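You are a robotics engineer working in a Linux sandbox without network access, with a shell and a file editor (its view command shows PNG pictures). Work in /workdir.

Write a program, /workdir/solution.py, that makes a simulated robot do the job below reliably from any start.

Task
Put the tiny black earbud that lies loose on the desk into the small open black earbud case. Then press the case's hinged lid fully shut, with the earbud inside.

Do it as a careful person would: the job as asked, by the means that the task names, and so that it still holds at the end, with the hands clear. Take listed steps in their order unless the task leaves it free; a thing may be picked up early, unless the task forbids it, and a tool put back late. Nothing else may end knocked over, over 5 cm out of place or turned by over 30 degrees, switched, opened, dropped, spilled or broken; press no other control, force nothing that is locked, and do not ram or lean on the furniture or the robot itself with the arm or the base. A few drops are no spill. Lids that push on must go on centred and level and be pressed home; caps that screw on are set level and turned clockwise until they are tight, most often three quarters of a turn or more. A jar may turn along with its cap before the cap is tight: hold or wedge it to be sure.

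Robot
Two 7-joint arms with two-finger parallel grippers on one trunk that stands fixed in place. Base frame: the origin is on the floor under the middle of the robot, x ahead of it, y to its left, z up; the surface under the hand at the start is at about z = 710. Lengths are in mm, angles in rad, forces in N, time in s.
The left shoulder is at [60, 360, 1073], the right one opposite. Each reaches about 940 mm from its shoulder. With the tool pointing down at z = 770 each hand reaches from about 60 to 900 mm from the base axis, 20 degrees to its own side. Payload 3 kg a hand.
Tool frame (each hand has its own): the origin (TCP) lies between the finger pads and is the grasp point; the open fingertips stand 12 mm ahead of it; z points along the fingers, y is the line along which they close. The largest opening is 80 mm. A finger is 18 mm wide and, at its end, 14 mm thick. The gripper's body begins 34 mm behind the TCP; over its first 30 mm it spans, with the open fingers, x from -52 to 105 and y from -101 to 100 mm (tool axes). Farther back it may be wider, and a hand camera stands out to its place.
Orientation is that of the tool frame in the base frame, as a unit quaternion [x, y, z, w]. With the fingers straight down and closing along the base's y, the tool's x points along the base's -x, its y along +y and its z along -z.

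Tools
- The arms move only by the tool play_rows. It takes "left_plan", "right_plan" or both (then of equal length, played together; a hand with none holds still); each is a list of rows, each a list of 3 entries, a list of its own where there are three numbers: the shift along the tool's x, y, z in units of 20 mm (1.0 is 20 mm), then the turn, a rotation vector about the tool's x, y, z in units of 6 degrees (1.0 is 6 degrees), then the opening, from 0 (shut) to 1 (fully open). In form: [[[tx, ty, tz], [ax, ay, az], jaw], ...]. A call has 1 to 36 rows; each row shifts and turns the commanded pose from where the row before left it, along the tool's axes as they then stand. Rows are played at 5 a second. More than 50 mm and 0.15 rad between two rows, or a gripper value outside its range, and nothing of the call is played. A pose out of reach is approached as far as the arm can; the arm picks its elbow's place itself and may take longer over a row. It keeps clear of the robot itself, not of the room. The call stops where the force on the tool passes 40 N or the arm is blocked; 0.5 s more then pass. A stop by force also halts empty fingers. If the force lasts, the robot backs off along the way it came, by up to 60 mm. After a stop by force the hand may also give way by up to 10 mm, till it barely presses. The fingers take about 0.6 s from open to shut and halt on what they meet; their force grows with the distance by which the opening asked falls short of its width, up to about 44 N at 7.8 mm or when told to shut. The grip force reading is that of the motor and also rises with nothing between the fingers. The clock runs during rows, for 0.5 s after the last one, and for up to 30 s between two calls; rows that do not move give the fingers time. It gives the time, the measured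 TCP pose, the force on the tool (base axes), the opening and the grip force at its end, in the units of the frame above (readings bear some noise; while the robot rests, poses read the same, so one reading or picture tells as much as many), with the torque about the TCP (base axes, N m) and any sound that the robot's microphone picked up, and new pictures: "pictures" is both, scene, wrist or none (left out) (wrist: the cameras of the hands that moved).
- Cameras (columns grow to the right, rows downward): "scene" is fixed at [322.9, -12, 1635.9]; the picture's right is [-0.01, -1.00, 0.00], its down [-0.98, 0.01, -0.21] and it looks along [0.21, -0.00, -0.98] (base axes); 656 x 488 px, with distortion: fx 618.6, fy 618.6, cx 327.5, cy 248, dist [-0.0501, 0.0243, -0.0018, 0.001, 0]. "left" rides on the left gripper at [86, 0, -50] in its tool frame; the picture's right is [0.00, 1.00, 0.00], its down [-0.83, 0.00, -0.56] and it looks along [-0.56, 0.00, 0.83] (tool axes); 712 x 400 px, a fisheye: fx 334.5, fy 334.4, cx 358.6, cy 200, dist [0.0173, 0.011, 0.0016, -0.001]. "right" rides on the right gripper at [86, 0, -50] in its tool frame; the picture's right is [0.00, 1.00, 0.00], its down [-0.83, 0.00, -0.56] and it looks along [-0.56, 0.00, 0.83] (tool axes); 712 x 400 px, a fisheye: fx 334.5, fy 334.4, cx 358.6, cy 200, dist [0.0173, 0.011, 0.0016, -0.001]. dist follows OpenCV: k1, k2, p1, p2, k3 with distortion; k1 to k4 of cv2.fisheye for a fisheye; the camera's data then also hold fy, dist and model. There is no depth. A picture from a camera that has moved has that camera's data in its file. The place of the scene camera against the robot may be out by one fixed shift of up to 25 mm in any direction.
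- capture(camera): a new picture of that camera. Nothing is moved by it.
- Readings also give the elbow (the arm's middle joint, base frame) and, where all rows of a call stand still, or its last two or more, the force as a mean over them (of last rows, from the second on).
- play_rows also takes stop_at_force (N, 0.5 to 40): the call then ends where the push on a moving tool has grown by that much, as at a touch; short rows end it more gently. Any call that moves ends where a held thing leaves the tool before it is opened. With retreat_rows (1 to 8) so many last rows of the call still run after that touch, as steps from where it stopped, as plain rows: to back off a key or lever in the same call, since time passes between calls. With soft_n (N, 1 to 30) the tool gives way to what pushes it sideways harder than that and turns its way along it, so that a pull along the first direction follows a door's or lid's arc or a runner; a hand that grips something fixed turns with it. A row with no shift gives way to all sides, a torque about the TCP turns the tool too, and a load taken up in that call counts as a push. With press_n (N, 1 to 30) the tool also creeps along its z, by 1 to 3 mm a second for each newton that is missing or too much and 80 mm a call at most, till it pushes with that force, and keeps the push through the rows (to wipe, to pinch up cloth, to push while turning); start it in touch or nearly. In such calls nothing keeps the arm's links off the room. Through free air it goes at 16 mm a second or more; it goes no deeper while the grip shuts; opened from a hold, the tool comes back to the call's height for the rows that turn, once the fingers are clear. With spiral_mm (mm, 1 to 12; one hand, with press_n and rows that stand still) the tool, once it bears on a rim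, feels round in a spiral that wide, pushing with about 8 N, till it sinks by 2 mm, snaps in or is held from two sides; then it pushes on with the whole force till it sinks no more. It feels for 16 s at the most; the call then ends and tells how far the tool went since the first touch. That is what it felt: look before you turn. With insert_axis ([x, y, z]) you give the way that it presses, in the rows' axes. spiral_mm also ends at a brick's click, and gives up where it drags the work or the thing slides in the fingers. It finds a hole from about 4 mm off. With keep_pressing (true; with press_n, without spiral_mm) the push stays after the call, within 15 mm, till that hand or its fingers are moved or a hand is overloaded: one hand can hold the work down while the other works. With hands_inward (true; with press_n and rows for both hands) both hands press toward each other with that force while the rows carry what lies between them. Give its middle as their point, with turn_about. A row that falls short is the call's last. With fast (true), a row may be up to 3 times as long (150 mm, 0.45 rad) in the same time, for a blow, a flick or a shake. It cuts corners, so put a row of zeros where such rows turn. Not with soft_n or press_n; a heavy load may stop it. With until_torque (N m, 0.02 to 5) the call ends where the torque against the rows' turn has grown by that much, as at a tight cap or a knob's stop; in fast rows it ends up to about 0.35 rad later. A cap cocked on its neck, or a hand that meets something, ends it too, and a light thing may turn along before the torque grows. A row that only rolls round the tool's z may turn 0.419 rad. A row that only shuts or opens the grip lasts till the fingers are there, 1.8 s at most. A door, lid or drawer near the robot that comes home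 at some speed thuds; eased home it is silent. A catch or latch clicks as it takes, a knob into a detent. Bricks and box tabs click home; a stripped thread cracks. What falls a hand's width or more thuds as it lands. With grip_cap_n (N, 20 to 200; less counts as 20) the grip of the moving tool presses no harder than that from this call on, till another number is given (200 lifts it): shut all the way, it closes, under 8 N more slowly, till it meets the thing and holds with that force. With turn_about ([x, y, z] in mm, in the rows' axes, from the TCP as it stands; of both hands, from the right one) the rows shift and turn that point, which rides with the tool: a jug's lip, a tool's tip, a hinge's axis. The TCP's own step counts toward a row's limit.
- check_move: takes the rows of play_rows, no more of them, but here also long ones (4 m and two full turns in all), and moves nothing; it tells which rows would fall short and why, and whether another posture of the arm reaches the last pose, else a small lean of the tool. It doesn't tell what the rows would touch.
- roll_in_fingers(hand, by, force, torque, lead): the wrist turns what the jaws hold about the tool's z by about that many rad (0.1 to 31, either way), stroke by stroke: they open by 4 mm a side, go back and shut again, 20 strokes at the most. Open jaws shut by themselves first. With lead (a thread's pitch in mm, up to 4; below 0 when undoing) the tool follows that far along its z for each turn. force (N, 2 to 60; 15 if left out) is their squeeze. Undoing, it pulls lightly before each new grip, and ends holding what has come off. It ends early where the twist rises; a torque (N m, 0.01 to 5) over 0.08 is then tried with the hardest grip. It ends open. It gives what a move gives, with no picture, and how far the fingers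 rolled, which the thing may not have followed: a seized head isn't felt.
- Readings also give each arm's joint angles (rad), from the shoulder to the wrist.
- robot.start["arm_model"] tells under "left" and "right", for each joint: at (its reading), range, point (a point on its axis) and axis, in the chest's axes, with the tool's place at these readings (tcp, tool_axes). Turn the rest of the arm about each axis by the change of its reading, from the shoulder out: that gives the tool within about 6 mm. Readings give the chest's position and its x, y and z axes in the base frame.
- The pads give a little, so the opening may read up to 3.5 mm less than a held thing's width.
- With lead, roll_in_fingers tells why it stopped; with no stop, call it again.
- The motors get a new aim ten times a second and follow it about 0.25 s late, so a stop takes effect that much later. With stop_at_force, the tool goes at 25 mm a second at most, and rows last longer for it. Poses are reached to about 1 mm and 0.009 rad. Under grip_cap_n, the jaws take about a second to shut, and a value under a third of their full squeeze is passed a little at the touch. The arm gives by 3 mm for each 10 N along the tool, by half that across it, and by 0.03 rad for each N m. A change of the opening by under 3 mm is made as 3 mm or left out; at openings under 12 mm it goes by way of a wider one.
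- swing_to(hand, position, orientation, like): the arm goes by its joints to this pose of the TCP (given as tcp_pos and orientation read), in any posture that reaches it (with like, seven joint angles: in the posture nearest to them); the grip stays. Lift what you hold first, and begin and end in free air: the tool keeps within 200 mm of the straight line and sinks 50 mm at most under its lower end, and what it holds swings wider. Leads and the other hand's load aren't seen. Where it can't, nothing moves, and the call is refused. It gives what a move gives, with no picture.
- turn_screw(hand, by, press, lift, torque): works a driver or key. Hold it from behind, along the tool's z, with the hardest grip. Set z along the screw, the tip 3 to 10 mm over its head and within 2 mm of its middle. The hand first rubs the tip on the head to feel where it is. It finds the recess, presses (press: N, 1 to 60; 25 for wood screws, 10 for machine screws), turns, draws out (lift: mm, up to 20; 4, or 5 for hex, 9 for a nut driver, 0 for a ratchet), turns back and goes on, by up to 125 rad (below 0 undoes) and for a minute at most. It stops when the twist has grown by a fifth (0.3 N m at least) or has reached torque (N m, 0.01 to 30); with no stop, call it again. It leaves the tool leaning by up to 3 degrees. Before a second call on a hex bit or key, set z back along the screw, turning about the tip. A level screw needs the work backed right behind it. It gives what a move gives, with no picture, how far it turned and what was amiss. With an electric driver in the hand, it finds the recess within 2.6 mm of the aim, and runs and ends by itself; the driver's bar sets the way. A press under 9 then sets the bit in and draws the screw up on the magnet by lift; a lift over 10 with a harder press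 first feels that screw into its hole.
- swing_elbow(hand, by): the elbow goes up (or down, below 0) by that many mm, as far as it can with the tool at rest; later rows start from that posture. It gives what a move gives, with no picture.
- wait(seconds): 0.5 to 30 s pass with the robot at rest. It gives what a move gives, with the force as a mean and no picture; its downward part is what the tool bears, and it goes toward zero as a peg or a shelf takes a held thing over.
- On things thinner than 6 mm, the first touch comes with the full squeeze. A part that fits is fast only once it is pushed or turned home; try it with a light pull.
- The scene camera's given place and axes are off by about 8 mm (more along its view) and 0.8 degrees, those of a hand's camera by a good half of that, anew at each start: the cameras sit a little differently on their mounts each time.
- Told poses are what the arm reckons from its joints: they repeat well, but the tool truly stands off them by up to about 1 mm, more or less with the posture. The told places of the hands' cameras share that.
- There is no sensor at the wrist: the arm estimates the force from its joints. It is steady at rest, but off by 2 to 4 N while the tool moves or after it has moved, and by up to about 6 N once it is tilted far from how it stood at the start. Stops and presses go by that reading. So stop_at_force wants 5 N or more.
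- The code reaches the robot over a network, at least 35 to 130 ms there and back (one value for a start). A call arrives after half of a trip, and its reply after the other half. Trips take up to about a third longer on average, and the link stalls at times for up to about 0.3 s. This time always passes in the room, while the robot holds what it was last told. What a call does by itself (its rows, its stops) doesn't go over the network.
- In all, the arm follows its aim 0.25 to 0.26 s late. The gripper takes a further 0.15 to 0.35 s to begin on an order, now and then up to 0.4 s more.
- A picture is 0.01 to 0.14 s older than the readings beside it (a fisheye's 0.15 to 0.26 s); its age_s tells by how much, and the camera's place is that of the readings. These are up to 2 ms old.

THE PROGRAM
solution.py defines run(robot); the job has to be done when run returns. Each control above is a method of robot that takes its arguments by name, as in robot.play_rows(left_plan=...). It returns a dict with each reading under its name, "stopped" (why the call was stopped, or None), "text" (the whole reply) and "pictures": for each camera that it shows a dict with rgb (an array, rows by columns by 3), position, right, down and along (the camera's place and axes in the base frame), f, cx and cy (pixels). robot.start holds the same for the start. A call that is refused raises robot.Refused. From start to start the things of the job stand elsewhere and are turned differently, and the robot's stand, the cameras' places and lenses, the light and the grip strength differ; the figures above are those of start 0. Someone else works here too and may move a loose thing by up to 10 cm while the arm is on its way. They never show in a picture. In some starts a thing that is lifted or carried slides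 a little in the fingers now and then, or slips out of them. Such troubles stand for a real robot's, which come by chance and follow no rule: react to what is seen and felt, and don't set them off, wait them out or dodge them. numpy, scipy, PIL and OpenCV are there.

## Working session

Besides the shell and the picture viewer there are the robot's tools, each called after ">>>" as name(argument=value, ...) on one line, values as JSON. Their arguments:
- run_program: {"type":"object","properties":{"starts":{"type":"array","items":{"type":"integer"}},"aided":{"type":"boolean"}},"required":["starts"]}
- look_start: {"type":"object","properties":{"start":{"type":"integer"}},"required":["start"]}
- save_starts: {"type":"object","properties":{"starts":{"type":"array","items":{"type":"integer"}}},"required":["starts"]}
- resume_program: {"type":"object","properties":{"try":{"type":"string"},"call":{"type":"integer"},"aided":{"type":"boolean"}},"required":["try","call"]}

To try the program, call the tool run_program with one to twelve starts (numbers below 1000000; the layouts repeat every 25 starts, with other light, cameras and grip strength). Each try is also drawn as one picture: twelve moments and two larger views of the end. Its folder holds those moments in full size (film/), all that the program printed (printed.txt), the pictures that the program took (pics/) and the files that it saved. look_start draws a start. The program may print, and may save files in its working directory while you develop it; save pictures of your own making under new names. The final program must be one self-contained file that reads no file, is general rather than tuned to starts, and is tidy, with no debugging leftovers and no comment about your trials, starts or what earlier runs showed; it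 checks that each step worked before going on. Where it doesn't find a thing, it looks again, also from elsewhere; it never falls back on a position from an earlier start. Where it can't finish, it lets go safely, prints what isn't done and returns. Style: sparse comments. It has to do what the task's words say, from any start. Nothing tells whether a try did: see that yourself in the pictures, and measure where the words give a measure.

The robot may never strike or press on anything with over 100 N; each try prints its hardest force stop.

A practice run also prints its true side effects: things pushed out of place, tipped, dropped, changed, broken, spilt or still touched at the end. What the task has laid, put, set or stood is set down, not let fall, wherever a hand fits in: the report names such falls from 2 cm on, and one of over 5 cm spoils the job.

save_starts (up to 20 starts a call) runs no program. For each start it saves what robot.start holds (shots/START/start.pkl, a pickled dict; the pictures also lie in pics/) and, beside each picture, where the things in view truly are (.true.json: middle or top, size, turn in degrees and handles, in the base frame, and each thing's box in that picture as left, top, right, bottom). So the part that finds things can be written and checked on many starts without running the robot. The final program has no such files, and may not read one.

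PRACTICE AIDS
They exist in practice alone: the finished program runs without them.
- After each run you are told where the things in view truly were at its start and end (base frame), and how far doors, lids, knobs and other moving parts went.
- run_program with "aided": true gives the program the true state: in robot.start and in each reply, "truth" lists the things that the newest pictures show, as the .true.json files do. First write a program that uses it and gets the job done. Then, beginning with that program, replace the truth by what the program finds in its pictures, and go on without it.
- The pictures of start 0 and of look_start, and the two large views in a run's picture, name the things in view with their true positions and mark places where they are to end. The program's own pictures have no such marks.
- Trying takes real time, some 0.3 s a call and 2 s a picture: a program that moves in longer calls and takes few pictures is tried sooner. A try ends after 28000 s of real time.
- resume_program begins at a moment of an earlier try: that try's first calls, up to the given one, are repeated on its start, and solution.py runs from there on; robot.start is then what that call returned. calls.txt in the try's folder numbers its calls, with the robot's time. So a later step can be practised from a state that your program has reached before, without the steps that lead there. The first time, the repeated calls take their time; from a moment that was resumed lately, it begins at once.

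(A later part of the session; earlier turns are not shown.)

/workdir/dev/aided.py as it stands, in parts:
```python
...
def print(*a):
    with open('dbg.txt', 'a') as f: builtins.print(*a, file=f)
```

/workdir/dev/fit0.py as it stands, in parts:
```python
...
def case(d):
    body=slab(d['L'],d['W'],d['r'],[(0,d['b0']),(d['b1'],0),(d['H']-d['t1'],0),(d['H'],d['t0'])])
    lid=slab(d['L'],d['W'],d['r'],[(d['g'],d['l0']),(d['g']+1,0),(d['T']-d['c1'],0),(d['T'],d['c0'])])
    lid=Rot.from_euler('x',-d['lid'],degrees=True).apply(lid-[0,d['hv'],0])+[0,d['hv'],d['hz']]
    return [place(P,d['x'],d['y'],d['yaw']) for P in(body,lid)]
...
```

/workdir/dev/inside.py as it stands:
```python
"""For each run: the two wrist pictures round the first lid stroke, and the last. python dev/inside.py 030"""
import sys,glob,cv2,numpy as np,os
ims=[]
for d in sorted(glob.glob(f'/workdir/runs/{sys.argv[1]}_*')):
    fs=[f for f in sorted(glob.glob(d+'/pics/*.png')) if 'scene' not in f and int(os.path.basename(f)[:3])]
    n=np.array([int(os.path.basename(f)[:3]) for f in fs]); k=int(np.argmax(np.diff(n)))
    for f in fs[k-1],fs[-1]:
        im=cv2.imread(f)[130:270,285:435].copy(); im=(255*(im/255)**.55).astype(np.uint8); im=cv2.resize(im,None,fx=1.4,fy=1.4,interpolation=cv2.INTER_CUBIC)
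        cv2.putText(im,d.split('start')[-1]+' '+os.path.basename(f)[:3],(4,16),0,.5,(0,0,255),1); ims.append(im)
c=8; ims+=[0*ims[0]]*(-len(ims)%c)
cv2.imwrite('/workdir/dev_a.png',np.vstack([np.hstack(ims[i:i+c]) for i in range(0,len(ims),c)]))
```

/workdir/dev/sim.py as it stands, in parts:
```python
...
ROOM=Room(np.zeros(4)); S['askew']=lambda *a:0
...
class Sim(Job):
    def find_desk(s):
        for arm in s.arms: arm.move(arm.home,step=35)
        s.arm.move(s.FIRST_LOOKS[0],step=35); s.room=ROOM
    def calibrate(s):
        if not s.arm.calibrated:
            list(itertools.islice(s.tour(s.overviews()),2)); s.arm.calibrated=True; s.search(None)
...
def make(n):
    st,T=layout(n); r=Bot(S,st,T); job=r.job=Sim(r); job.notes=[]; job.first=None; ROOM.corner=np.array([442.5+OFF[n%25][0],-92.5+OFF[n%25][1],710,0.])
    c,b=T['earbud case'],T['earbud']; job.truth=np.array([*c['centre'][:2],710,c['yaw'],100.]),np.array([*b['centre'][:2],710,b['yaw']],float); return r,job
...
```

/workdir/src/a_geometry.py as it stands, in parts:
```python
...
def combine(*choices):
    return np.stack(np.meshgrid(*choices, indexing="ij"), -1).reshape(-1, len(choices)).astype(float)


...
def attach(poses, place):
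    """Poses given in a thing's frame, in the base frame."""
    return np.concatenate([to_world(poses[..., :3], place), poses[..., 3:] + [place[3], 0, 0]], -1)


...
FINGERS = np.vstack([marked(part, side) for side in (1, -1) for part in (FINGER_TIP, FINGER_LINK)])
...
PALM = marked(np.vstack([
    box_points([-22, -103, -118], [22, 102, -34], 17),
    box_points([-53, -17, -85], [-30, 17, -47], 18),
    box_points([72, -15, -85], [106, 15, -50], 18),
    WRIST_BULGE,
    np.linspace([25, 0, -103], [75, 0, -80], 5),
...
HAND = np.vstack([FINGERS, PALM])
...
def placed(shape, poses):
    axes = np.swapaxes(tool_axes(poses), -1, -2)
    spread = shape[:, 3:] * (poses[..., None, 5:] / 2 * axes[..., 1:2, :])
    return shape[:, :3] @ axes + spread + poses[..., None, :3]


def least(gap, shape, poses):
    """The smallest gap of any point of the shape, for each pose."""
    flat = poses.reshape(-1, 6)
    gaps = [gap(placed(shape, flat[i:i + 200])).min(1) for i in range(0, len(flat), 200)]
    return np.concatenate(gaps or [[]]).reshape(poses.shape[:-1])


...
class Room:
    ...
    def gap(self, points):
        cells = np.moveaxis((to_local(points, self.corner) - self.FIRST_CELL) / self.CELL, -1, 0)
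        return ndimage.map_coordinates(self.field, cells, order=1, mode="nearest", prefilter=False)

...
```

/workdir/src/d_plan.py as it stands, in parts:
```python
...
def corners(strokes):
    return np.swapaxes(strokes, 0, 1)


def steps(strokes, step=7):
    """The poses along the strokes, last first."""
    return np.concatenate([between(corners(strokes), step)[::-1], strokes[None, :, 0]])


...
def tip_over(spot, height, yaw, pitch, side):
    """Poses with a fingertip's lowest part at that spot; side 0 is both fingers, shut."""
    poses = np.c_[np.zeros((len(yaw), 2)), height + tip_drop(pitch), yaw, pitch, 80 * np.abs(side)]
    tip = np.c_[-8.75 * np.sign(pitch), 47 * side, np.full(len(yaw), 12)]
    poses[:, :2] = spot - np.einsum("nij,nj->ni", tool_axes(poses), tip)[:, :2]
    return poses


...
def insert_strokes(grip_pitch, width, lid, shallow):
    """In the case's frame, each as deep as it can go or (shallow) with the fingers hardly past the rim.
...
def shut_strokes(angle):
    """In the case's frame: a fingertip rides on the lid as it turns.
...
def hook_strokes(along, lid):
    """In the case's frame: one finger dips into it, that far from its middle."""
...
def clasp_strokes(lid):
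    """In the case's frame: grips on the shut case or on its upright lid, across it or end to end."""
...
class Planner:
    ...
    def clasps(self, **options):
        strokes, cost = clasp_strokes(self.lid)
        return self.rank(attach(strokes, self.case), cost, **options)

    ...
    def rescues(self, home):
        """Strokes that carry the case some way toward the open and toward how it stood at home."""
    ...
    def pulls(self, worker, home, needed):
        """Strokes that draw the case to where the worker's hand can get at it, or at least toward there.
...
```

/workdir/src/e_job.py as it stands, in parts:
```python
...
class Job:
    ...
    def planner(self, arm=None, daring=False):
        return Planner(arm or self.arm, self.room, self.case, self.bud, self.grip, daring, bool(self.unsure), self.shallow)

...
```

```bash
cd /workdir/dev; python inside.py 067 2>&1 | tail -14; cat mc.py; cat mcp.sh; cat mk.sh; sed -n 1,200p fake.py
```

```text
"""Offline runs with the case (or earbud) nudged at random: python mc.py seed0 seed1 [bud]"""
from sim import *
import io,contextlib,traceback
_shut=Job.shut
def shut(s):
    up=s.case[4]>UPRIGHT; _shut(s)
    if up: s.case[:2]+=heading(s.case[3]+90)*s.rng.uniform(2,13); s.case[3]+=s.rng.normal()*7
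Job.shut=shut
for seed in (range(int(sys.argv[1]),int(sys.argv[2])) if ',' not in sys.argv[1] else map(int,filter(None,sys.argv[1].split(',')))):
    rng=np.random.default_rng(seed); n=seed%25; r,job=make(n); job.rng=rng; case,bud=job.truth; job.first=case.copy(); S['RANDOM']=np.random.default_rng(0)
    thing=bud if 'bud' in sys.argv else case; t0=thing.copy()
    while True:
        thing[:2]=t0[:2]+heading(rng.uniform(0,360))*rng.uniform(45,100); thing[3]=t0[3]+rng.uniform(-25,25); R=38 if thing is case else 12
        if ROOM.from_edge(thing[:3])>R and ROOM.mat_gap(thing[:3]+[0,0,1])>R-10 and ROOM.gap(thing[None,:3]+[0,0,15])[0]>R and np.linalg.norm(case[:2]-bud[:2])>55: break
    print('seed',seed,(thing[:2]-ROOM.corner[:2]+[442.5,-92.5]).round(),'%.0f'%thing[3],end=' | ')
    out=io.StringIO()
    try:
        with contextlib.redirect_stdout(out): report(n,r,job)
    except Exception: print(traceback.format_exc()[-600:])
    L=out.getvalue().splitlines(); print(L[-1] if L else '',*sorted(set(l[14:] for l in L[:-1])),flush=True)
#!/bin/bash
seq $1 $2 | xargs -P 2 -I{} sh -c 'timeout 420 python mc.py {}, > mc_{}.out 2>&1 || echo "seed {} TIMEOUT" >> mc_{}.out'
#!/bin/bash
cd /workdir; (cat src/a_geometry.py src/c_arm.py src/d_plan.py src/e_job.py; echo "VARS = $2"; cat $1) > solution.py; echo 0 > /tmp/counter; chmod 666 /tmp/counter
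"""Kinematic stand-in for the robot, to test planning offline."""
import itertools, sys, pickle, json, time, numpy as np
from scipy.spatial.transform import Rotation as Rot
def load(parts):
    ns = {'__name__': 'sol'}
    exec(compile(''.join(open('/workdir/' + p).read() for p in parts), 'sol', 'exec'), ns)
    return ns
def layout(s):
    T = {}
    for c in ['left', 'right', 'scene']:
        for t in json.load(open(f'/workdir/shots/{s}/pics/000_{c}.true.json'))['things']: T[t['name']] = t
    if 'microphone' not in T:
        o = {9: (-100, 0)}.get(s % 25)
        if o: T['microphone'] = dict(name='microphone', centre=np.array([564 + o[0], 124 + o[1], 860]))
    return pickle.load(open(f'/workdir/shots/{s}/start.pkl', 'rb')), T
class Fake:
    class Refused(Exception): pass
    def __init__(s, S, start, T):
        s.start = dict(start, truth=list(T.values())); s.T = T; s.S = S; s.state = dict(start); s.arms = {h: S['Arm'](s, h) for h in ('left', 'right')}
        s.pose = {h: s.arms[h].measured() for h in s.arms}; s.held = None; s.rows = 0; s.trace = []; s.margin = 9
    def reply(s): return dict(s.state, text='', stopped=None, truth=list(s.T.values()), pictures={c: None for c in ('left', 'right', 'scene')})
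    def wait(s, seconds): return s.reply()
    def capture(s, camera): return s.reply()
    def play_rows(s, left_plan=None, right_plan=None, **kw):
        h = 'left' if left_plan else 'right'; a = s.arms[h]; p, R = s.pose[h]; q = np.array([s.state[h + '_joint angles']], float)
        for t, w, jaw in left_plan or right_plan:
            assert np.linalg.norm(t) * 20 <= 50 and np.radians(np.linalg.norm(w) * 6) <= .15, (t, w)
            s.rows += 1; p0, R0 = p, R
            p = p + R @ t * 20; R = R @ Rot.from_rotvec(np.array(w) * 6, degrees=True).as_matrix()
            for _ in range(3):
                tcp, ax, P, A = a.chain(q); J = np.concatenate([np.cross(A, tcp - P) / 1000, A], -1)[:, 0].T
                q = q + np.linalg.pinv(J) @ np.r_[(p - tcp[0]) / 1000, Rot.from_matrix(R @ ax[0].T).as_rotvec()]
            s.margin = min(s.margin, np.minimum(q - a.limits[:, 0], a.limits[:, 1] - q).min())
            c, e = s.T['earbud case'], s.T['earbud']; width = jaw * 80
            if jaw > 0: s.held = None
            elif 'grip_cap_n' in kw and s.held is None and s.T['earbud case lid']['now'] > 2:
                s.held = e; e['centre'] = np.array(e['centre']) - R[:, 1] * ((np.array(e['centre']) - p) @ R[:, 1])
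            if s.held is not None:
                t = s.held; t['centre'] = p + R @ R0.T @ (t['centre'] - p0); t['yaw'] += np.degrees(Rot.from_matrix(R @ R0.T).as_rotvec()[2]); width = 17
            s.state[h + '_width'] = width
            s.trace.append((h, np.r_[p, np.degrees(np.arctan2(-R[0, 1], R[1, 1])), np.degrees(np.arctan2(R[2, 0], -R[2, 2])), width], s.held is e))
        s.pose[h] = p, R; s.state.update({h + '_tcp_pos': p, h + '_orientation': Rot.from_matrix(R).as_quat(), h + '_joint angles': q[0]})
        return s.reply()
def teleporting(S):
    old = S['Aided'].check
    def check(self, kind):
        c = self.robot.T['earbud case']; c['centre'] = np.r_[self.case[:2], 720]; c['yaw'] = self.case[3]; self.robot.T['earbud case lid']['now'] = self.case[4]; old(self, kind)
    S['Aided'].check = check; S['Job'].feel = lambda self, pose: 0.
if __name__ == '__main__':
    np.set_printoptions(suppress=True, precision=1, linewidth=160)
    S = load(['src/a_geometry.py', 'src/c_arm.py', 'src/d_plan.py', 'src/e_job.py', 'dev/aided.py'])
    teleporting(S)
    S['print'] = (lambda *a: None) if '-q' in sys.argv else print
    for s in [int(a) for a in sys.argv[1:] if a != '-q']:
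        st, T = layout(s); r = Fake(S, st, T); job = S['Aided'](r); t = time.time(); c0 = np.array(T['earbud case']['centre']); y0 = T['earbud case']['yaw']; res = 'ok'
        try: job.run()
        except S['Retry'] as e: res = str(e)
        P = np.array([p for h, p, _ in r.trace]); Z = [p[2] for _, p, l in r.trace if l]
        print(s, res, 'room %.1f' % S['least'](job.room.gap, S['HAND'], P).min(), 'joint %.2f' % r.margin, 'rows', r.rows, 'arms', ''.join(k[0] for k, _ in itertools.groupby(h for h, _, _ in r.trace))[2:], 'fall %.0f' % (T['earbud']['centre'][2] - 719.5), 'carry z %.0f' % max(Z or [0]), 'case moved', (T['earbud case']['centre'] - c0)[:2], round(T['earbud case']['yaw'] - y0), 't %.0f' % (time.time() - t), flush=True)
```

```bash
cd /workdir; cat src/c_arm.py
```

```text
# ---------------------------------------------------------------- one arm

class Arm:
    def __init__(self, robot, side):
        self.robot, self.side = robot, side
        model = robot.start["arm_model"][side]
        chest, origin = np.array(robot.start["chest axes"]), np.array(robot.start["chest position"])
        self.zero, self.limits = np.array(model["at"]), np.array(model["range"])
        self.pivots, self.axes = np.array(model["point"]) @ chest + origin, unit(np.array(model["axis"]) @ chest)
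        self.tcp, self.tool = np.array(model["tcp"]) @ chest + origin, (np.array(model["tool_axes"]) @ chest).T
        self.home = np.array([390, 440 if side == "left" else -440, 1080, 0, 0, 80.0])
        self.mount = np.zeros(6)
        self.calibrated = self.squeezing = self.clicked = False
        self.reply = robot.start
        self.pose = np.zeros(6)
        self.resync()

    def receive(self, reply):
        self.reply = reply
        self.clicked |= any(line.startswith("heard") and "click" in line for line in reply["text"].splitlines())

    def read(self, name):
        return np.array(self.reply[f"{self.side}_{name}"], float)

    def measured(self):
        return self.read("tcp_pos"), Rotation.from_quat(self.read("orientation")).as_matrix()

    def resync(self):
        self.aim = position, axes = self.measured()
        yaw = np.degrees(np.arctan2(-axes[0, 1], axes[1, 1]))
        pitch = np.degrees(np.arctan2(axes[2, 0], -axes[2, 2]))
        self.pose = np.r_[position, self.pose[3] + wrap(yaw - self.pose[3]), pitch, self.read("width")]

    def play(self, poses, hold=0, **options):
        """One row for each pose; a stop raises Retry."""
        poses = list(poses) + [poses[-1]] * hold
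        for first in range(0, len(poses), 36):
            rows = []
            for pose in poses[first:first + 36]:
                (position, axes), self.aim, self.pose = self.aim, (pose[:3], tool_axes(pose)), pose
                twist = Rotation.from_matrix(axes.T @ self.aim[1]).as_rotvec(degrees=True)
                jaw = 0.0 if self.squeezing else float(np.clip(pose[5] / 80, 0, 1))
                rows.append([((pose[:3] - position) @ axes / 20).tolist(), (twist / 6).tolist(), jaw])
            try:
                self.receive(self.robot.play_rows(**{f"{self.side}_plan": rows}, **options))
            except self.robot.Refused as refusal:
                self.resync()
                raise Retry(f"a move was refused: {refusal}")
            if self.reply["stopped"] or "now the measured one" in self.reply["text"]:
                self.resync()
                raise Retry(f"the arm stopped: {self.reply['stopped']}")

    def move(self, *path, step=8.0, **options):
        poses = []
        for goal in path:
            start = poses[-1] if poses else self.pose
            if span(start, goal) > 0.01 or not poses:
                poses += [*between(np.array([start, goal]), step), goal]
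        self.play(poses, **options)

    def rest(self):
        self.receive(self.robot.wait(seconds=0.5))

    def squeeze(self):
        self.squeezing = True
        self.play([self.pose], hold=9, grip_cap_n=20)
        self.pose = opened(self.pose, self.read("width"))
        return self.pose[5]

    def release(self, opening):
        self.squeezing = False
        self.play([opened(self.pose, opening)], hold=4)

    def unwrapped(self, strokes):
        """The strokes with their yaw in the turn that suits the last joint."""
        way = np.sign(self.axes[6] @ self.tool[:, 2])
        middle = self.pose[3] + way * np.degrees(self.read("joint angles")[6] - self.limits[6].mean())
        strokes = strokes.copy()
        strokes[..., 3] += middle + wrap(strokes[:, :1, 3] - middle) - strokes[:, :1, 3]
        return strokes

    def within_reach(self, poses):
        """A quick test: whether the wrist can lie within an arm's length of the shoulder."""
        along = tool_axes(poses)[..., 2]
        offset = poses[..., :3] - 207 * along - self.pivots[0]
        ahead = (offset * along).sum(-1)
        return np.hypot(np.linalg.norm(offset - ahead[..., None] * along, axis=-1) - 88, ahead) < 716

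    def chain(self, joints):
        axes, shift = np.tile(np.eye(3), (len(joints), 1, 1)), np.zeros((len(joints), 3))
        pivots, hinges = [], []
        for pivot, axis, angle in zip(self.pivots, self.axes, (joints - self.zero).T):
            pivots.append(axes @ pivot + shift)
            hinges.append(axes @ axis)
            axes = axes @ Rotation.from_rotvec(np.outer(angle, axis)).as_matrix()
            shift = pivots[-1] - axes @ pivot
        return axes @ self.tcp + shift, axes @ self.tool, np.array(pivots), np.array(hinges)

    def foresee(self, room, path, jump=False):
        """The joint travel left (rad; below 0 out of reach) and the links' gap, step by step along paths.

        The arm is moved as its controller would. With jump, the way to a path's first pose doesn't count.
        """
        path = np.concatenate([np.broadcast_to(self.pose, path[:1].shape), path])
        joints = np.tile(self.read("joint angles"), (path.shape[1], 1))
        low, high = self.limits.T.copy()
        low[3] = 0.6  # the arm is stretched out near this elbow angle
        slack, gaps = [], []
        lead = len(between(path[:2], 25)) - 1 if jump else 0
        for poses in between(path, 25):
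            for sweep in range(5):
                tcp, axes, pivots, hinges = self.chain(joints)
                twist = Rotation.from_matrix(tool_axes(poses) @ np.swapaxes(axes, 1, 2)).as_rotvec()
                error = np.c_[(poses[:, :3] - tcp) / 1000, twist]
                jacobian = np.concatenate([np.cross(hinges, tcp - pivots) / 1000, hinges], -1).transpose(1, 2, 0)
                square = jacobian @ np.swapaxes(jacobian, 1, 2) + 1e-5 * np.eye(6)
                change = (np.swapaxes(jacobian, 1, 2) @ np.linalg.solve(square, error[..., None]))[..., 0]
                joints = joints + change / np.maximum(np.abs(change).max(1, keepdims=True) / 0.3, 1)
                if sweep and np.mean(np.abs(error).max(1) < 0.02) > 0.9:
                    break
            elbow, wrist, offset = pivots[3], pivots[4], hinges[5] * 78
            links = np.array([wrist, wrist + offset, wrist + offset + 0.25 * (elbow - wrist), (wrist + elbow) / 2, elbow])
            gaps.append(np.minimum(room.gap(links), links[..., 2] - DESK).min(0) - LINK_RADIUS)
            slack.append(np.where(np.abs(error).max(1) > 0.02, -1, np.minimum(joints - low, high - joints).min(1) - 0.1))
        return np.array([slack[lead:], gaps[lead:]])
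```

View /workdir/dev_a.png

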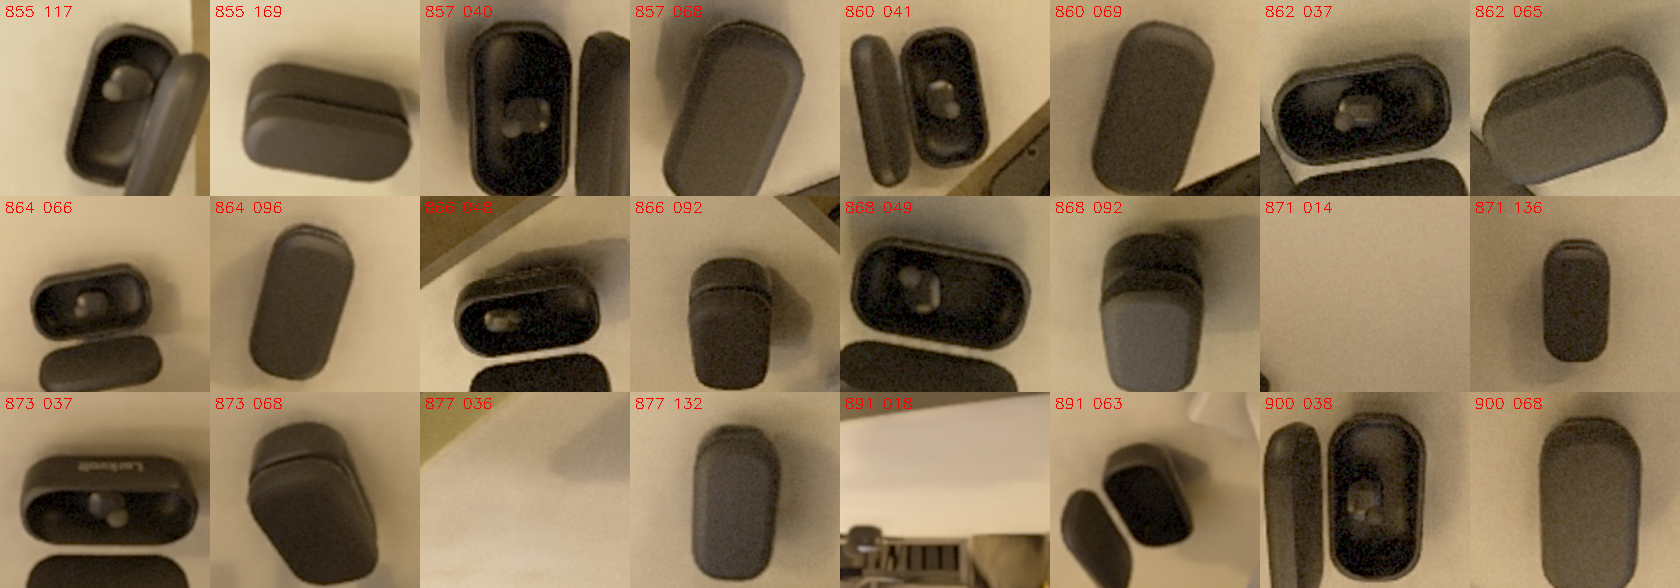

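```bash
cd /workdir/dev; cat sim.py; cat inside.py; cat mc_2041.out mc_2059.out
```

```text
"""Offline run of the job on a kinematic stand-in: python sim.py 0 1 2 ..."""
from fake import *
import itertools
OFF={0:(0,0),1:(0,0),2:(-50,-50),3:(0,50),4:(50,-50),5:(300,0),6:(0,50),7:(0,50),8:(50,0),9:(-100,0),10:(-50,0),11:(0,0),12:(-50,-50),13:(-50,50),14:(-250,-50),15:(-100,-100),16:(100,0),17:(-200,0),18:(0,50),19:(-200,100),20:(0,50),21:(-200,0),22:(-50,50),23:(0,0),24:(0,-50)}
S=load(['src/a_geometry.py','src/b_vision.py','src/c_arm.py','src/d_plan.py','src/e_job.py']); globals().update({k:v for k,v in S.items() if k not in('load','__name__')})
np.set_printoptions(suppress=True,precision=1,linewidth=200)
ROOM=Room(np.zeros(4)); S['askew']=lambda *a:0
class Bot(Fake):
    def play_rows(s,left_plan=None,right_plan=None,**kw):
        h='left' if left_plan else 'right'; a=s.arms[h]; p,R=s.pose[h]; q=np.array([s.state[h+'_joint angles']],float)
        for t,w,jaw in left_plan or right_plan:
            assert np.linalg.norm(t)*20<=50 and np.radians(np.linalg.norm(w)*6)<=.15,(t,w)
            s.rows+=1; p=p+R@t*20; R=R@Rot.from_rotvec(np.array(w)*6,degrees=True).as_matrix()
            for _ in range(12):
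                tcp,ax,P,A=a.chain(q); J=np.concatenate([np.cross(A,tcp-P)/1000,A],-1)[:,0].T
                e=np.r_[(p-tcp[0])/1000,Rot.from_matrix(R@ax[0].T).as_rotvec()]
                if np.abs(e).max()<1e-4: break
                d=J.T@np.linalg.solve(J@J.T+1e-4*np.eye(6),e); q=q+d/max(np.abs(d).max()/0.15,1)
            s.margin=min(s.margin,np.minimum(q-a.limits[:,0],a.limits[:,1]-q).min())
            s.q6=min(getattr(s,'q6',9),q[0,5])
            width=jaw*80 or (s.held if s.job.arm.squeezing else 0); s.state[h+'_width']=width
            s.trace.append((h,np.r_[p,np.degrees(np.arctan2(-R[0,1],R[1,1])),np.degrees(np.arctan2(R[2,0],-R[2,2])),width],s.job.grip is not None))
        s.pose[h]=p,R; s.state.update({h+'_tcp_pos':p,h+'_orientation':Rot.from_matrix(R).as_quat(),h+'_joint angles':q[0]})
        return dict(s.reply(),text='heard: click' if s.job.case is not None and s.job.case[4]<=UPRIGHT else '')
class Sim(Job):
    def find_desk(s):
        for arm in s.arms: arm.move(arm.home,step=35)
        s.arm.move(s.FIRST_LOOKS[0],step=35); s.room=ROOM
    def calibrate(s):
        if not s.arm.calibrated:
            list(itertools.islice(s.tour(s.overviews()),2)); s.arm.calibrated=True; s.search(None)
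    def look(s): return None
    def search(s,views):
        if s.bud is not None and s.picks: s.bud[3]=s.bud[3]
        if s.case is None: s.case,s.bud=s.truth; s.home=s.case.copy() if s.first is None else s.first
        if s.hunch==1: s.stowed=True
        s.unsure=set()
    def confirm(s,thing): return np.zeros(3)
    def feel(s,pose): return 0.
    def carry(s,stroke):
        s.robot.held={80:63,58:33,30:11}[round(stroke[1,5])]; Job.carry(s,stroke)
        if s.case[4]>90 and stroke[1,5]<40: s.case[4]=90
    def lay_down(s): s.notes.append('LAY'); return Job.lay_down(s)
    def approach(s,what,thing,*a):
        s.robot.held=15
        r=Job.approach(s,what,thing,*a); g=r[0][1]; name={4:'draw',6:'carry'}[len(r[0])] if 'the case' in what else what.split()[0]
        room=least(s.room.gap,HAND,between(r[0],5)).min()
        s.notes.append('%s%s[p%.0f r%.0f%s]'%(name,'L'*(s.arm.side=='left'),g[4],room,' fall%.0f tilt%.0f ac%.0f y%.0f'%(placed(held_bud(s.grip[0]),g)[:,2].min()-s.case[2]-CASE_FLOOR,g[4]-s.grip[0],to_local(placed(held_bud(s.grip[0]),g).mean(0),s.case)[1],wrap(g[3]-s.case[3])) if what=='put the earbud in' else ' o%.0f d%.0f'%(g[5],wrap(g[3]-s.bud[3],90)) if name=='grip' else ' %.0fmm'%np.linalg.norm(r[0][2,:2]-g[:2]) if name=='draw' else ' lid%.0f o%.0f %.0fmm %.0fdeg'%(s.case[4],g[5],np.linalg.norm(r[0][4,:2]-g[:2]),r[0][4,3]-g[3]) if name=='carry' else ''))
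        return r
def make(n):
    st,T=layout(n); r=Bot(S,st,T); job=r.job=Sim(r); job.notes=[]; job.first=None; ROOM.corner=np.array([442.5+OFF[n%25][0],-92.5+OFF[n%25][1],710,0.])
    c,b=T['earbud case'],T['earbud']; job.truth=np.array([*c['centre'][:2],710,c['yaw'],100.]),np.array([*b['centre'][:2],710,b['yaw']],float); return r,job
def report(n,r,job):
    t=time.time(); job.work(); job.leave(); P=np.array([p for h,p,_ in r.trace]); Z=[p[2]-710 for _,p,l in r.trace if l]
    print(n,'FAIL' if job.left_to_do() else 'ok','room %.0f'%least(ROOM.gap,HAND,P).min(),'j %.2f'%r.margin,'q6 %.2f'%r.q6,'rows',r.rows,'laden',len(Z),'z%.0f'%max(Z or [0]),'stray %.2f'%stray(job.case,job.home),'t%.0f'%(time.time()-t),*job.notes,flush=True)
if __name__=='__main__':
    for n in map(int,sys.argv[1:]): report(n,*make(n))
"""For each run: the two wrist pictures round the first lid stroke, and the last. python dev/inside.py 030"""
import sys,glob,cv2,numpy as np,os
ims=[]
for d in sorted(glob.glob(f'/workdir/runs/{sys.argv[1]}_*')):
    fs=[f for f in sorted(glob.glob(d+'/pics/*.png')) if 'scene' not in f and int(os.path.basename(f)[:3])]
    n=np.array([int(os.path.basename(f)[:3]) for f in fs]); k=int(np.argmax(np.diff(n)))
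    for f in fs[k-1],fs[-1]:
        im=cv2.imread(f)[130:270,285:435].copy(); im=(255*(im/255)**.55).astype(np.uint8); im=cv2.resize(im,None,fx=1.4,fy=1.4,interpolation=cv2.INTER_CUBIC)
        cv2.putText(im,d.split('start')[-1]+' '+os.path.basename(f)[:3],(4,16),0,.5,(0,0,255),1); ims.append(im)
c=8; ims+=[0*ims[0]]*(-len(ims)%c)
cv2.imwrite('/workdir/dev_a.png',np.vstack([np.hstack(ims[i:i+c]) for i in range(0,len(ims),c)]))
seed 2041 [607. 171.] -98 | 16 FAIL room 20 j 0.34 q6 0.56 rows 242 laden 0 z0 stray 1.98 t57 no safe way to grip the earbud.
seed 2059 [556.  94.] 146 | 9 FAIL room 16 j 0.37 q6 0.41 rows 203 laden 0 z0 stray 1.87 t139 no safe way to grip the earbud.
```

```bash
cd /workdir/dev; cat > k1.py <<'E'
import glob,cv2,numpy as np,os
fs=[f for f in sorted(glob.glob('/workdir/runs/067_start871/pics/*.png')) if 'scene' not in f and int(os.path.basename(f)[:3])][-16:]
ims=[]
for f in fs:
    im=cv2.imread(f)[120:280,270:450].copy(); im=(255*(im/255)**.55).astype(np.uint8)
    cv2.putText(im,os.path.basename(f)[:3],(4,16),0,.5,(0,0,255),1); ims.append(im)
cv2.imwrite('/workdir/dev_b.png',np.vstack([np.hstack(ims[i:i+8]) for i in (0,8)]))
E
python k1.py
cat > k2.py <<'E'
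from sim import *
for n,loc,yaw in [(16,(658-542.5,199+92.5),-138),(16,(607-442.5,171+92.5),-98),(9,(556-442.5,94+92.5),146)]:
    r,job=make(n); job.find_desk(); job.calibrate(); job.case[:2]=ROOM.corner[:2]+loc; job.case[3]=yaw
    print(n,loc,yaw,'bud',job.bud[:2]-ROOM.corner[:2],'home',job.home[:2]-ROOM.corner[:2],job.home[3])
    for name,(st,c) in [('hook+',hook_strokes(16,100)),('hook-',hook_strokes(-16,100)),('clasp',clasp_strokes(100)),('shut',shut_strokes(100)),('clasp0',clasp_strokes(0))]+[('ins%d'%p,insert_strokes(p,15,100,False)) for p in (0,24,48)]:
        st=attach(st,job.case); g=least(ROOM.gap,HAND,steps(st,14)).min(0); gg=least(ROOM.ground_gap,PALM,corners(st)).min(0)
        g=np.where(gg>6,g,-99); o=np.argsort(-g)[:3]
        print(' ',name,len(st),[(round(g[i],1),st[i,1,3:].round().tolist()) for i in o])
    for arm in job.arms:
        p=job.planner(arm,True); print('  ',arm.side,len(p.clasps(count=99)),len(p.pulls(arm,job.home,True)),len(p.rescues(job.home)))
E
time python k2.py
```

```text
16 (115.5, 291.5) -138 bud [147.5  76.5] home [ 85.5 204.5] -113.0
  hook+ 712 [(np.float32(-8.5), [-28.0, -30.0, 80.0]), (np.float32(-9.1), [-8.0, -30.0, 80.0]), (np.float32(-9.4), [-18.0, -30.0, 80.0])]
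  hook- 712 [(np.float32(-7.8), [-8.0, -30.0, 80.0]), (np.float32(-8.1), [-8.0, -36.0, 80.0]), (np.float32(-8.5), [172.0, 36.0, 80.0])]
  clasp 1558 [(np.float32(-10.4), [-48.0, -42.0, 80.0]), (np.float32(-10.5), [-48.0, -30.0, 80.0]), (np.float32(-11.1), [-138.0, 72.0, 30.0])]
  shut 5508 [(np.float32(-10.7), [-18.0, -48.0, 80.0]), (np.float32(-10.9), [-38.0, -48.0, 80.0]), (np.float32(-11.0), [-68.0, -42.0, 80.0])]
  clasp0 1632 [(np.float32(-10.1), [-48.0, -12.0, 80.0]), (np.float32(-10.2), [-48.0, -12.0, 80.0]), (np.float32(-10.2), [-48.0, -18.0, 80.0])]
  ins0 90 [(np.float32(-9.2), [-48.0, -12.0, 15.0]), (np.float32(-9.4), [-48.0, -12.0, 15.0]), (np.float32(-9.8), [-48.0, -12.0, 15.0])]
  ins24 75 [(np.float32(-11.7), [152.0, 24.0, 15.0]), (np.float32(-12.9), [132.0, 48.0, 15.0]), (np.float32(-13.7), [132.0, 12.0, 15.0])]
  ins48 42 [(np.float32(-14.0), [122.0, 48.0, 15.0]), (np.float32(-14.6), [132.0, 48.0, 15.0]), (np.float32(-14.6), [122.0, 48.0, 15.0])]
   right 0 0 0
   left 0 0 0
16 (164.5, 263.5) -98 bud [147.5  76.5] home [ 85.5 204.5] -113.0
  hook+ 712 [(np.float32(-5.5), [-78.0, 42.0, 80.0]), (np.float32(-6.1), [-78.0, 48.0, 80.0]), (np.float32(-10.4), [-78.0, 42.0, 80.0])]
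  hook- 712 [(np.float32(-9.4), [-68.0, -24.0, 80.0]), (np.float32(-9.7), [-58.0, -30.0, 80.0]), (np.float32(-10.2), [-68.0, -36.0, 80.0])]
  clasp 1558 [(np.float32(1.0), [-98.0, 72.0, 30.0]), (np.float32(1.0), [-98.0, 72.0, 30.0]), (np.float32(-0.0), [-98.0, 78.0, 30.0])]
  shut 5508 [(np.float32(2.1), [172.0, -48.0, 80.0]), (np.float32(2.1), [172.0, -48.0, 80.0]), (np.float32(0.3), [172.0, -48.0, 80.0])]
  clasp0 1632 [(np.float32(-3.4), [148.0, -30.0, 80.0]), (np.float32(-3.6), [148.0, -30.0, 80.0]), (np.float32(-5.2), [148.0, -24.0, 80.0])]
  ins0 90 [(np.float32(-10.6), [-8.0, 18.0, 15.0]), (np.float32(-13.8), [172.0, -18.0, 15.0]), (np.float32(-14.1), [172.0, -24.0, 15.0])]
  ins24 75 [(np.float32(-10.8), [-8.0, 18.0, 15.0]), (np.float32(-12.5), [-28.0, 24.0, 15.0]), (np.float32(-13.2), [-8.0, 18.0, 15.0])]
  ins48 42 [(np.float32(-11.3), [152.0, 48.0, 15.0]), (np.float32(-14.7), [162.0, 48.0, 15.0]), (np.float32(-15.5), [-8.0, 24.0, 15.0])]
   right 0 0 0
   left 0 0 0
9 (113.5, 186.5) 146 bud [224.5 105.5] home [130.5  94.5] 171.0
  hook+ 712 [(np.float32(0.1), [336.0, -42.0, 80.0]), (np.float32(-3.3), [346.0, -42.0, 80.0]), (np.float32(-3.5), [296.0, -36.0, 80.0])]
  hook- 712 [(np.float32(3.6), [196.0, -36.0, 80.0]), (np.float32(3.4), [176.0, -36.0, 80.0]), (np.float32(3.1), [186.0, -36.0, 80.0])]
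  clasp 1558 [(np.float32(6.5), [314.0, 78.0, 30.0]), (np.float32(1.6), [158.0, 78.0, 30.0]), (np.float32(0.2), [326.0, -42.0, 30.0])]
  shut 5508 [(np.float32(-6.0), [486.0, -48.0, 80.0]), (np.float32(-6.1), [356.0, 48.0, 80.0]), (np.float32(-6.2), [176.0, -48.0, 80.0])]
  clasp0 1632 [(np.float32(-3.0), [158.0, -30.0, 58.0]), (np.float32(-3.2), [158.0, -30.0, 58.0]), (np.float32(-4.2), [146.0, -30.0, 58.0])]
  ins0 90 [(np.float32(-21.0), [406.0, 0.0, 15.0]), (np.float32(-21.6), [446.0, 0.0, 15.0]), (np.float32(-21.7), [246.0, 0.0, 15.0])]
  ins24 75 [(np.float32(-21.6), [426.0, 24.0, 15.0]), (np.float32(-21.9), [256.0, 24.0, 15.0]), (np.float32(-21.9), [236.0, 18.0, 15.0])]
  ins48 42 [(np.float32(-21.7), [236.0, 48.0, 15.0]), (np.float32(-21.7), [406.0, 48.0, 15.0]), (np.float32(-21.8), [436.0, 48.0, 15.0])]
   right 0 0 0
   left 0 0 0
real	1m7.167s
user	0m56.211s
sys	0m9.602s
```

View /workdir/dev_b.png

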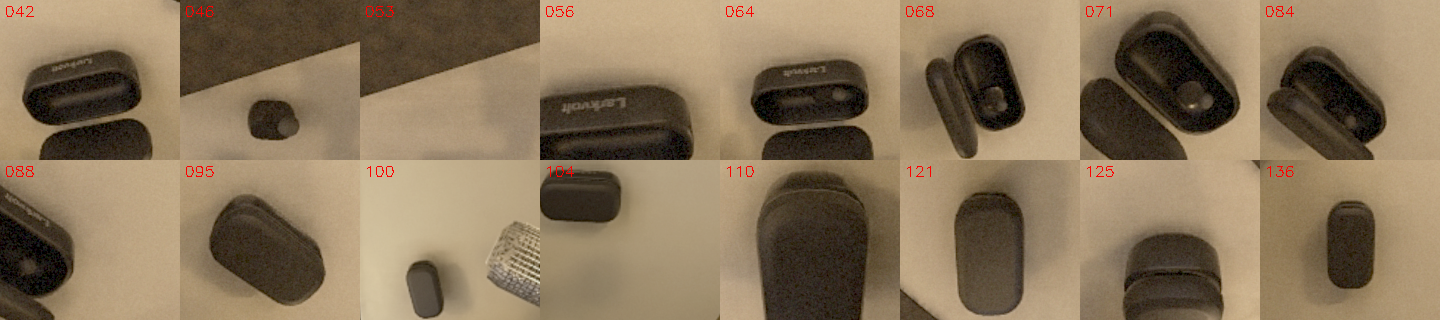

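```bash
cd /workdir/dev; cat > k3.py <<'E'
from sim import *
ROOM.corner=np.array([0,0,710,0.])
yaw,pitch,side=combine(range(0,360,10),range(-60,79,6),(0,1,-1)).T
SUB=np.vstack([FINGERS[::3],PALM])
for h in (20,):
    print('height',h); print('   y:',*['%4d'%y for y in range(170,340,15)])
    for x in range(50,200,15):
        row=[]
        for y in range(170,340,15):
            P=tip_over(np.array([x,y]),710.+h,yaw,pitch,side)
            pts=placed(PALM[::3],P); ok=(pts[...,2].min(1)>716)|(pts[...,0][np.arange(len(P)),pts[...,2].argmin(1)]<-10)
            g=np.where(ok,ROOM.gap(pts).min(1),-99); o=np.argsort(-g)[:60]
            row.append(least(ROOM.gap,SUB,P[o]).max())
        print('x %3d'%x,*['%4.0f'%v for v in row],flush=True)
E
time python k3.py
```

```text
height 20
   y:  170  185  200  215  230  245  260  275  290  305  320  335
x  50   63   53   46   42   38   34   25   10    1   -0   -8   -7
x  65   50   49   45   37   28   24   12    4    1    1    1    2
x  80   37   35   34   19   13    8   11    3    0    0    0    0
x  95   19   16   21   17   10    3   -1    0   -0   -1    0    0
x 110   12    7    8   13    6    4   -4   -3   -4   -6   -6   -5
x 125   26   20   14    8    5    3   -2   -4   -4   -5   -6   -6
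x 140   25   19   13   16   17   13    9    3   -5   -5   -6   -7
x 155   19   17   21   17   16   19   14    7    2   -4   -1   -7
x 170   20   19   25   20   20   25   18   10    7    2   -4   -3
x 185   23   23   21   20   24   22   20   15    9    5    1   -1
real	0m7.383s
user	0m7.193s
sys	0m0.169s
```

```bash
cd /workdir; ls runs/067_start877 runs/067_start855; for s in 877 855; do echo "== $s"; awk '{printf "%s:%s:%s ", $1,$2,substr($4,1,4)} END{print ""}' runs/067_start$s/calls.txt; done; cd dev; cat > k4.py <<'E'
import glob,cv2,numpy as np,os,sys,json
for s,out in ((877,'a'),(855,'b')):
    fs=[f for f in sorted(glob.glob(f'/workdir/runs/067_start{s}/pics/*.png')) if 'scene' not in f and int(os.path.basename(f)[:3])][3:]
    ims=[]
    for f in fs:
        im=cv2.imread(f)[80:340,220:500].copy(); im=(255*(im/255)**.55).astype(np.uint8); im=cv2.resize(im,None,fx=.66,fy=.66,interpolation=cv2.INTER_AREA)
        cv2.putText(im,os.path.basename(f)[:5],(4,16),0,.5,(0,0,255),1); ims.append(im)
    ims+=[0*ims[0]]*(-len(ims)%8)
    cv2.imwrite(f'/workdir/dev_{out}.png',np.vstack([np.hstack(ims[i:i+8]) for i in range(0,len(ims),8)]))
E
python k4.py
```

```text
runs/067_start855:
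calls.txt
film
film.png
pics
printed.txt
solution.py

runs/067_start877:
calls.txt
film
film.png
pics
printed.txt
solution.py
== 877
1:2.2:play 2:4.3:play 3:7.3:play 4:8.3:wait 5:8.4:capt 6:13.6:play 7:14.7:wait 8:14.7:capt 9:18.8:play 10:19.9:wait 11:19.9:capt 12:52.7:play 13:53.7:wait 14:53.8:capt 15:54.9:play 16:56.4:play 17:59.6:play 18:61.4:play 19:62.5:wait 20:62.5:capt 21:84.3:play 22:85.4:wait 23:85.5:capt 24:86.5:play 25:88.7:play 26:93.8:play 27:95.6:play 28:96.6:wait 29:96.7:capt 30:103.9:play 31:105.0:wait 32:105.0:capt 33:106.1:play 34:107.5:play 35:108.6:wait 36:109.7:play 37:112.3:play 38:114.1:play 39:116.0:play 40:117.6:play 41:119.8:play 42:120.9:wait 43:120.9:capt 44:136.0:play 45:137.1:wait 46:137.1:capt 47:138.1:play 48:140.1:play 49:144.4:play 50:146.0:play 51:147.5:play 52:149.3:play 53:151.0:play 54:152.6:play 55:154.6:play 56:155.7:wait 57:155.7:capt 58:163.2:play 59:164.3:wait 60:164.3:capt 61:165.3:play 62:167.3:play 63:171.4:play 64:173.0:play 65:175.9:play 66:176.9:wait 67:177.0:capt 68:178.1:play 69:179.4:play 70:181.4:play 71:182.6:play 72:184.4:play 73:185.5:wait 74:185.5:capt 75:197.1:play 76:198.2:wait 77:198.2:capt 78:199.4:play 79:201.3:play 80:203.1:play 81:204.4:play 82:205.8:play 83:207.1:play 84:214.7:play 85:215.8:play 86:217.1:play 87:218.1:wait 88:218.2:capt 89:225.9:play 90:227.0:wait 91:227.0:capt 92:228.1:play 93:235.3:play 94:236.8:play 95:238.7:play 96:239.7:wait 97:239.8:capt 98:252.8:play 99:253.8:wait 100:253.9:capt 101:254.9:play 102:257.1:play 103:260.7:play 104:263.0:play 105:264.2:play 106:266.1:play 107:267.9:play 108:269.7:play 109:270.8:wait 110:270.8:capt 111:278.3:play 
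== 855
1:2.6:play 2:5.3:play 3:8.3:play 4:9.3:wait 5:9.4:capt 6:15.8:play 7:16.8:wait 8:16.9:capt 9:21.1:play 10:22.2:wait 11:22.2:capt 12:59.8:play 13:60.9:wait 14:60.9:capt 15:62.0:play 16:63.3:play 17:65.8:play 18:67.8:play 19:68.9:wait 20:69.0:capt 21:87.4:play 22:88.5:wait 23:88.5:capt 24:89.6:play 25:91.1:play 26:94.2:play 27:96.5:play 28:97.5:wait 29:97.6:capt 30:113.3:play 31:114.4:wait 32:114.5:capt 33:115.5:play 34:117.7:play 35:123.2:play 36:125.0:play 37:126.0:wait 38:126.1:capt 39:131.1:play 40:132.9:play 41:134.9:play 42:136.4:play 43:140.7:play 44:141.8:wait 45:141.9:capt 46:157.9:play 47:163.8:play 48:164.9:wait 49:164.9:capt 50:167.2:play 51:168.3:wait 52:168.3:capt 53:171.4:play 54:172.4:wait 55:172.5:capt 56:175.4:play 57:176.5:wait 58:176.6:capt 59:179.9:play 60:181.0:wait 61:181.1:capt 62:187.5:play 63:188.5:wait 64:188.6:capt 65:197.3:play 66:198.3:wait 67:198.4:capt 68:199.4:play 69:201.4:play 70:206.3:play 71:207.9:play 72:209.0:wait 73:209.0:capt 74:215.4:play 75:216.5:wait 76:216.6:capt 77:217.6:play 78:218.8:play 79:220.8:play 80:221.9:play 81:228.4:play 82:229.4:wait 83:229.5:capt 84:237.6:play 85:238.7:wait 86:238.7:capt 87:239.7:play 88:241.7:play 89:243.5:play 90:244.8:play 91:246.2:play 92:247.6:play 93:255.1:play 94:256.3:play 95:258.4:play 96:259.4:wait 97:259.5:capt 98:268.9:play 99:270.0:wait 100:270.1:capt 101:271.1:play 102:273.1:play 103:274.9:play 104:276.2:play 105:277.6:play 106:278.9:play 107:280.3:play 108:281.6:play 109:283.0:play 110:284.1:wait 111:285.4:play 112:287.6:play 113:288.6:wait 114:288.7:capt 115:296.8:play 116:297.8:wait 117:297.9:capt 118:298.9:play 119:306.1:play 120:307.7:play 121:309.3:play 122:310.3:wait 123:310.4:capt 124:320.3:play 125:321.3:wait 126:321.4:capt 127:322.5:wait 128:323.5:play 129:326.4:play 130:327.4:wait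 131:327.5:capt 132:335.6:play 133:336.7:wait 134:336.7:capt 135:337.8:play 136:340.3:play 137:343.7:play 138:348.4:play 139:349.6:play 140:351.6:play 141:353.5:play 142:355.4:play 143:356.4:wait 144:356.5:capt 145:365.4:play 
```

View /workdir/dev_a.png

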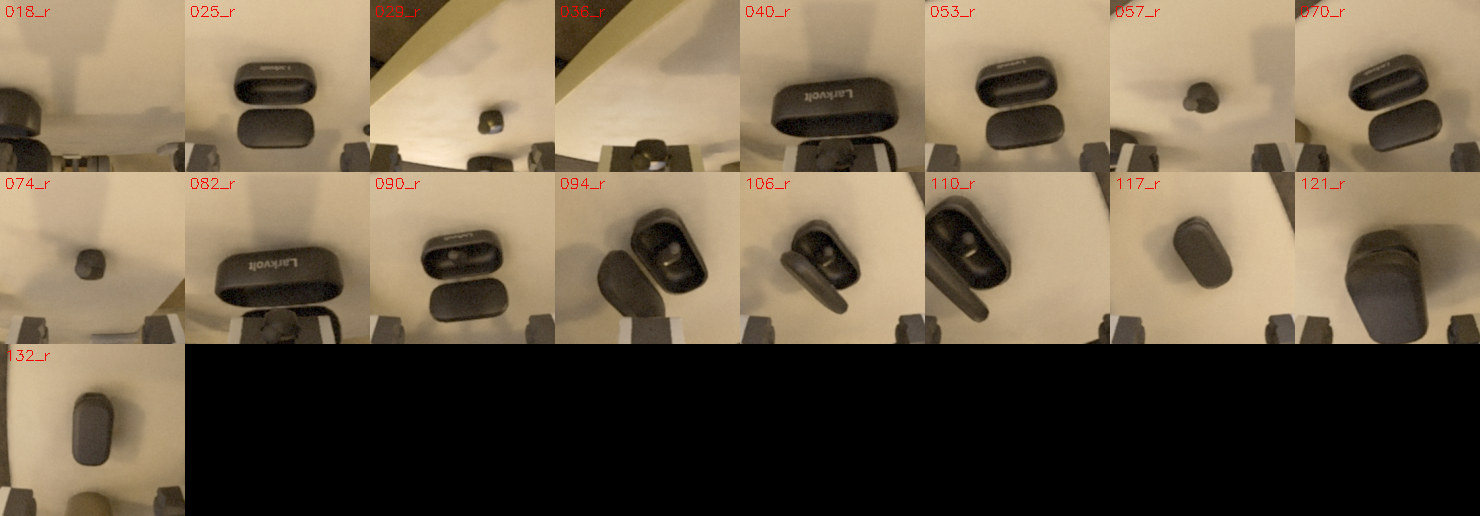

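View /workdir/dev_b.png

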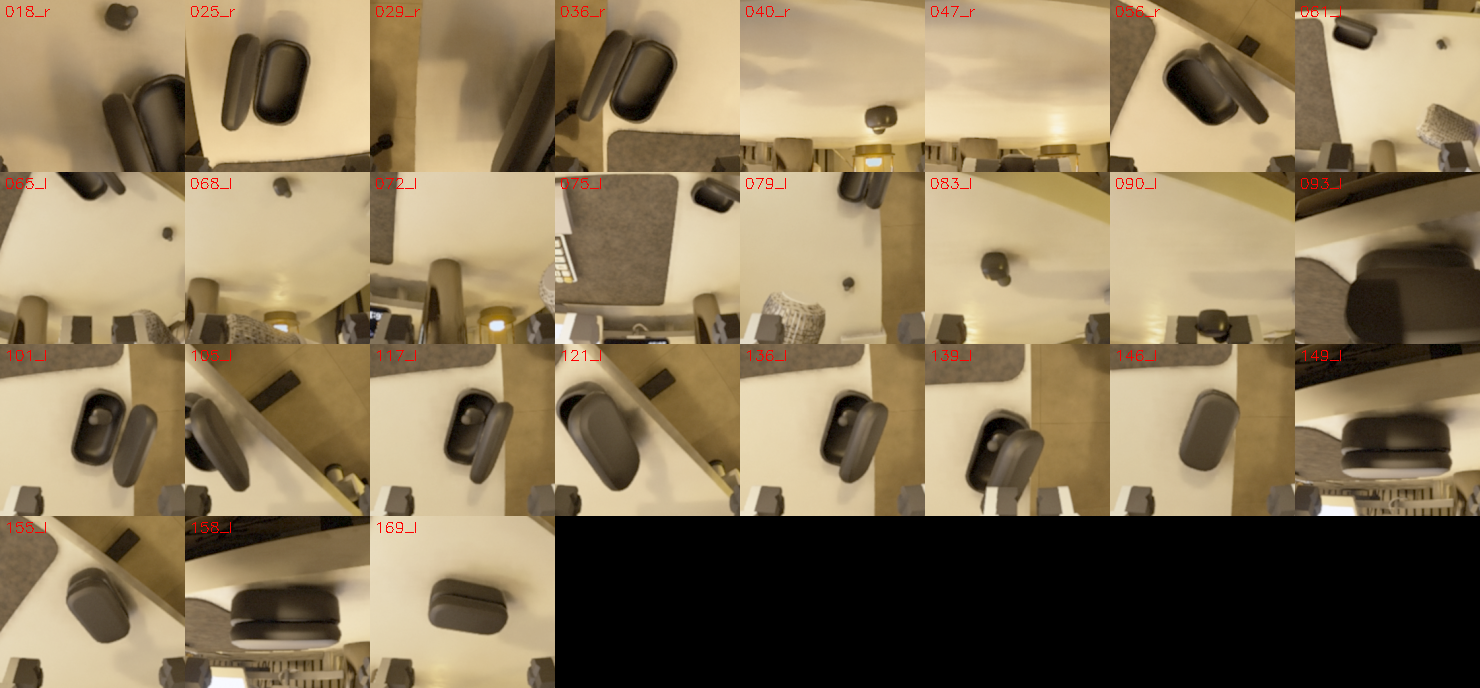

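```bash
cd /workdir; cmp solution.py runs/067_start900/solution.py && echo "same as tested"; grep -nE "open\(|pickle|imwrite|truth|np\.(load|save)" solution.py; grep -n "print(" solution.py
```

```text
same as tested
1547:                print(f"Trying again: {trouble}.")
1561:        print("Not done: the hand is not drawn back.")
1569:    print(f"Not done: {'; '.join(lacking)}." if lacking else "Done: the earbud is in the case and the lid is shut.")
```

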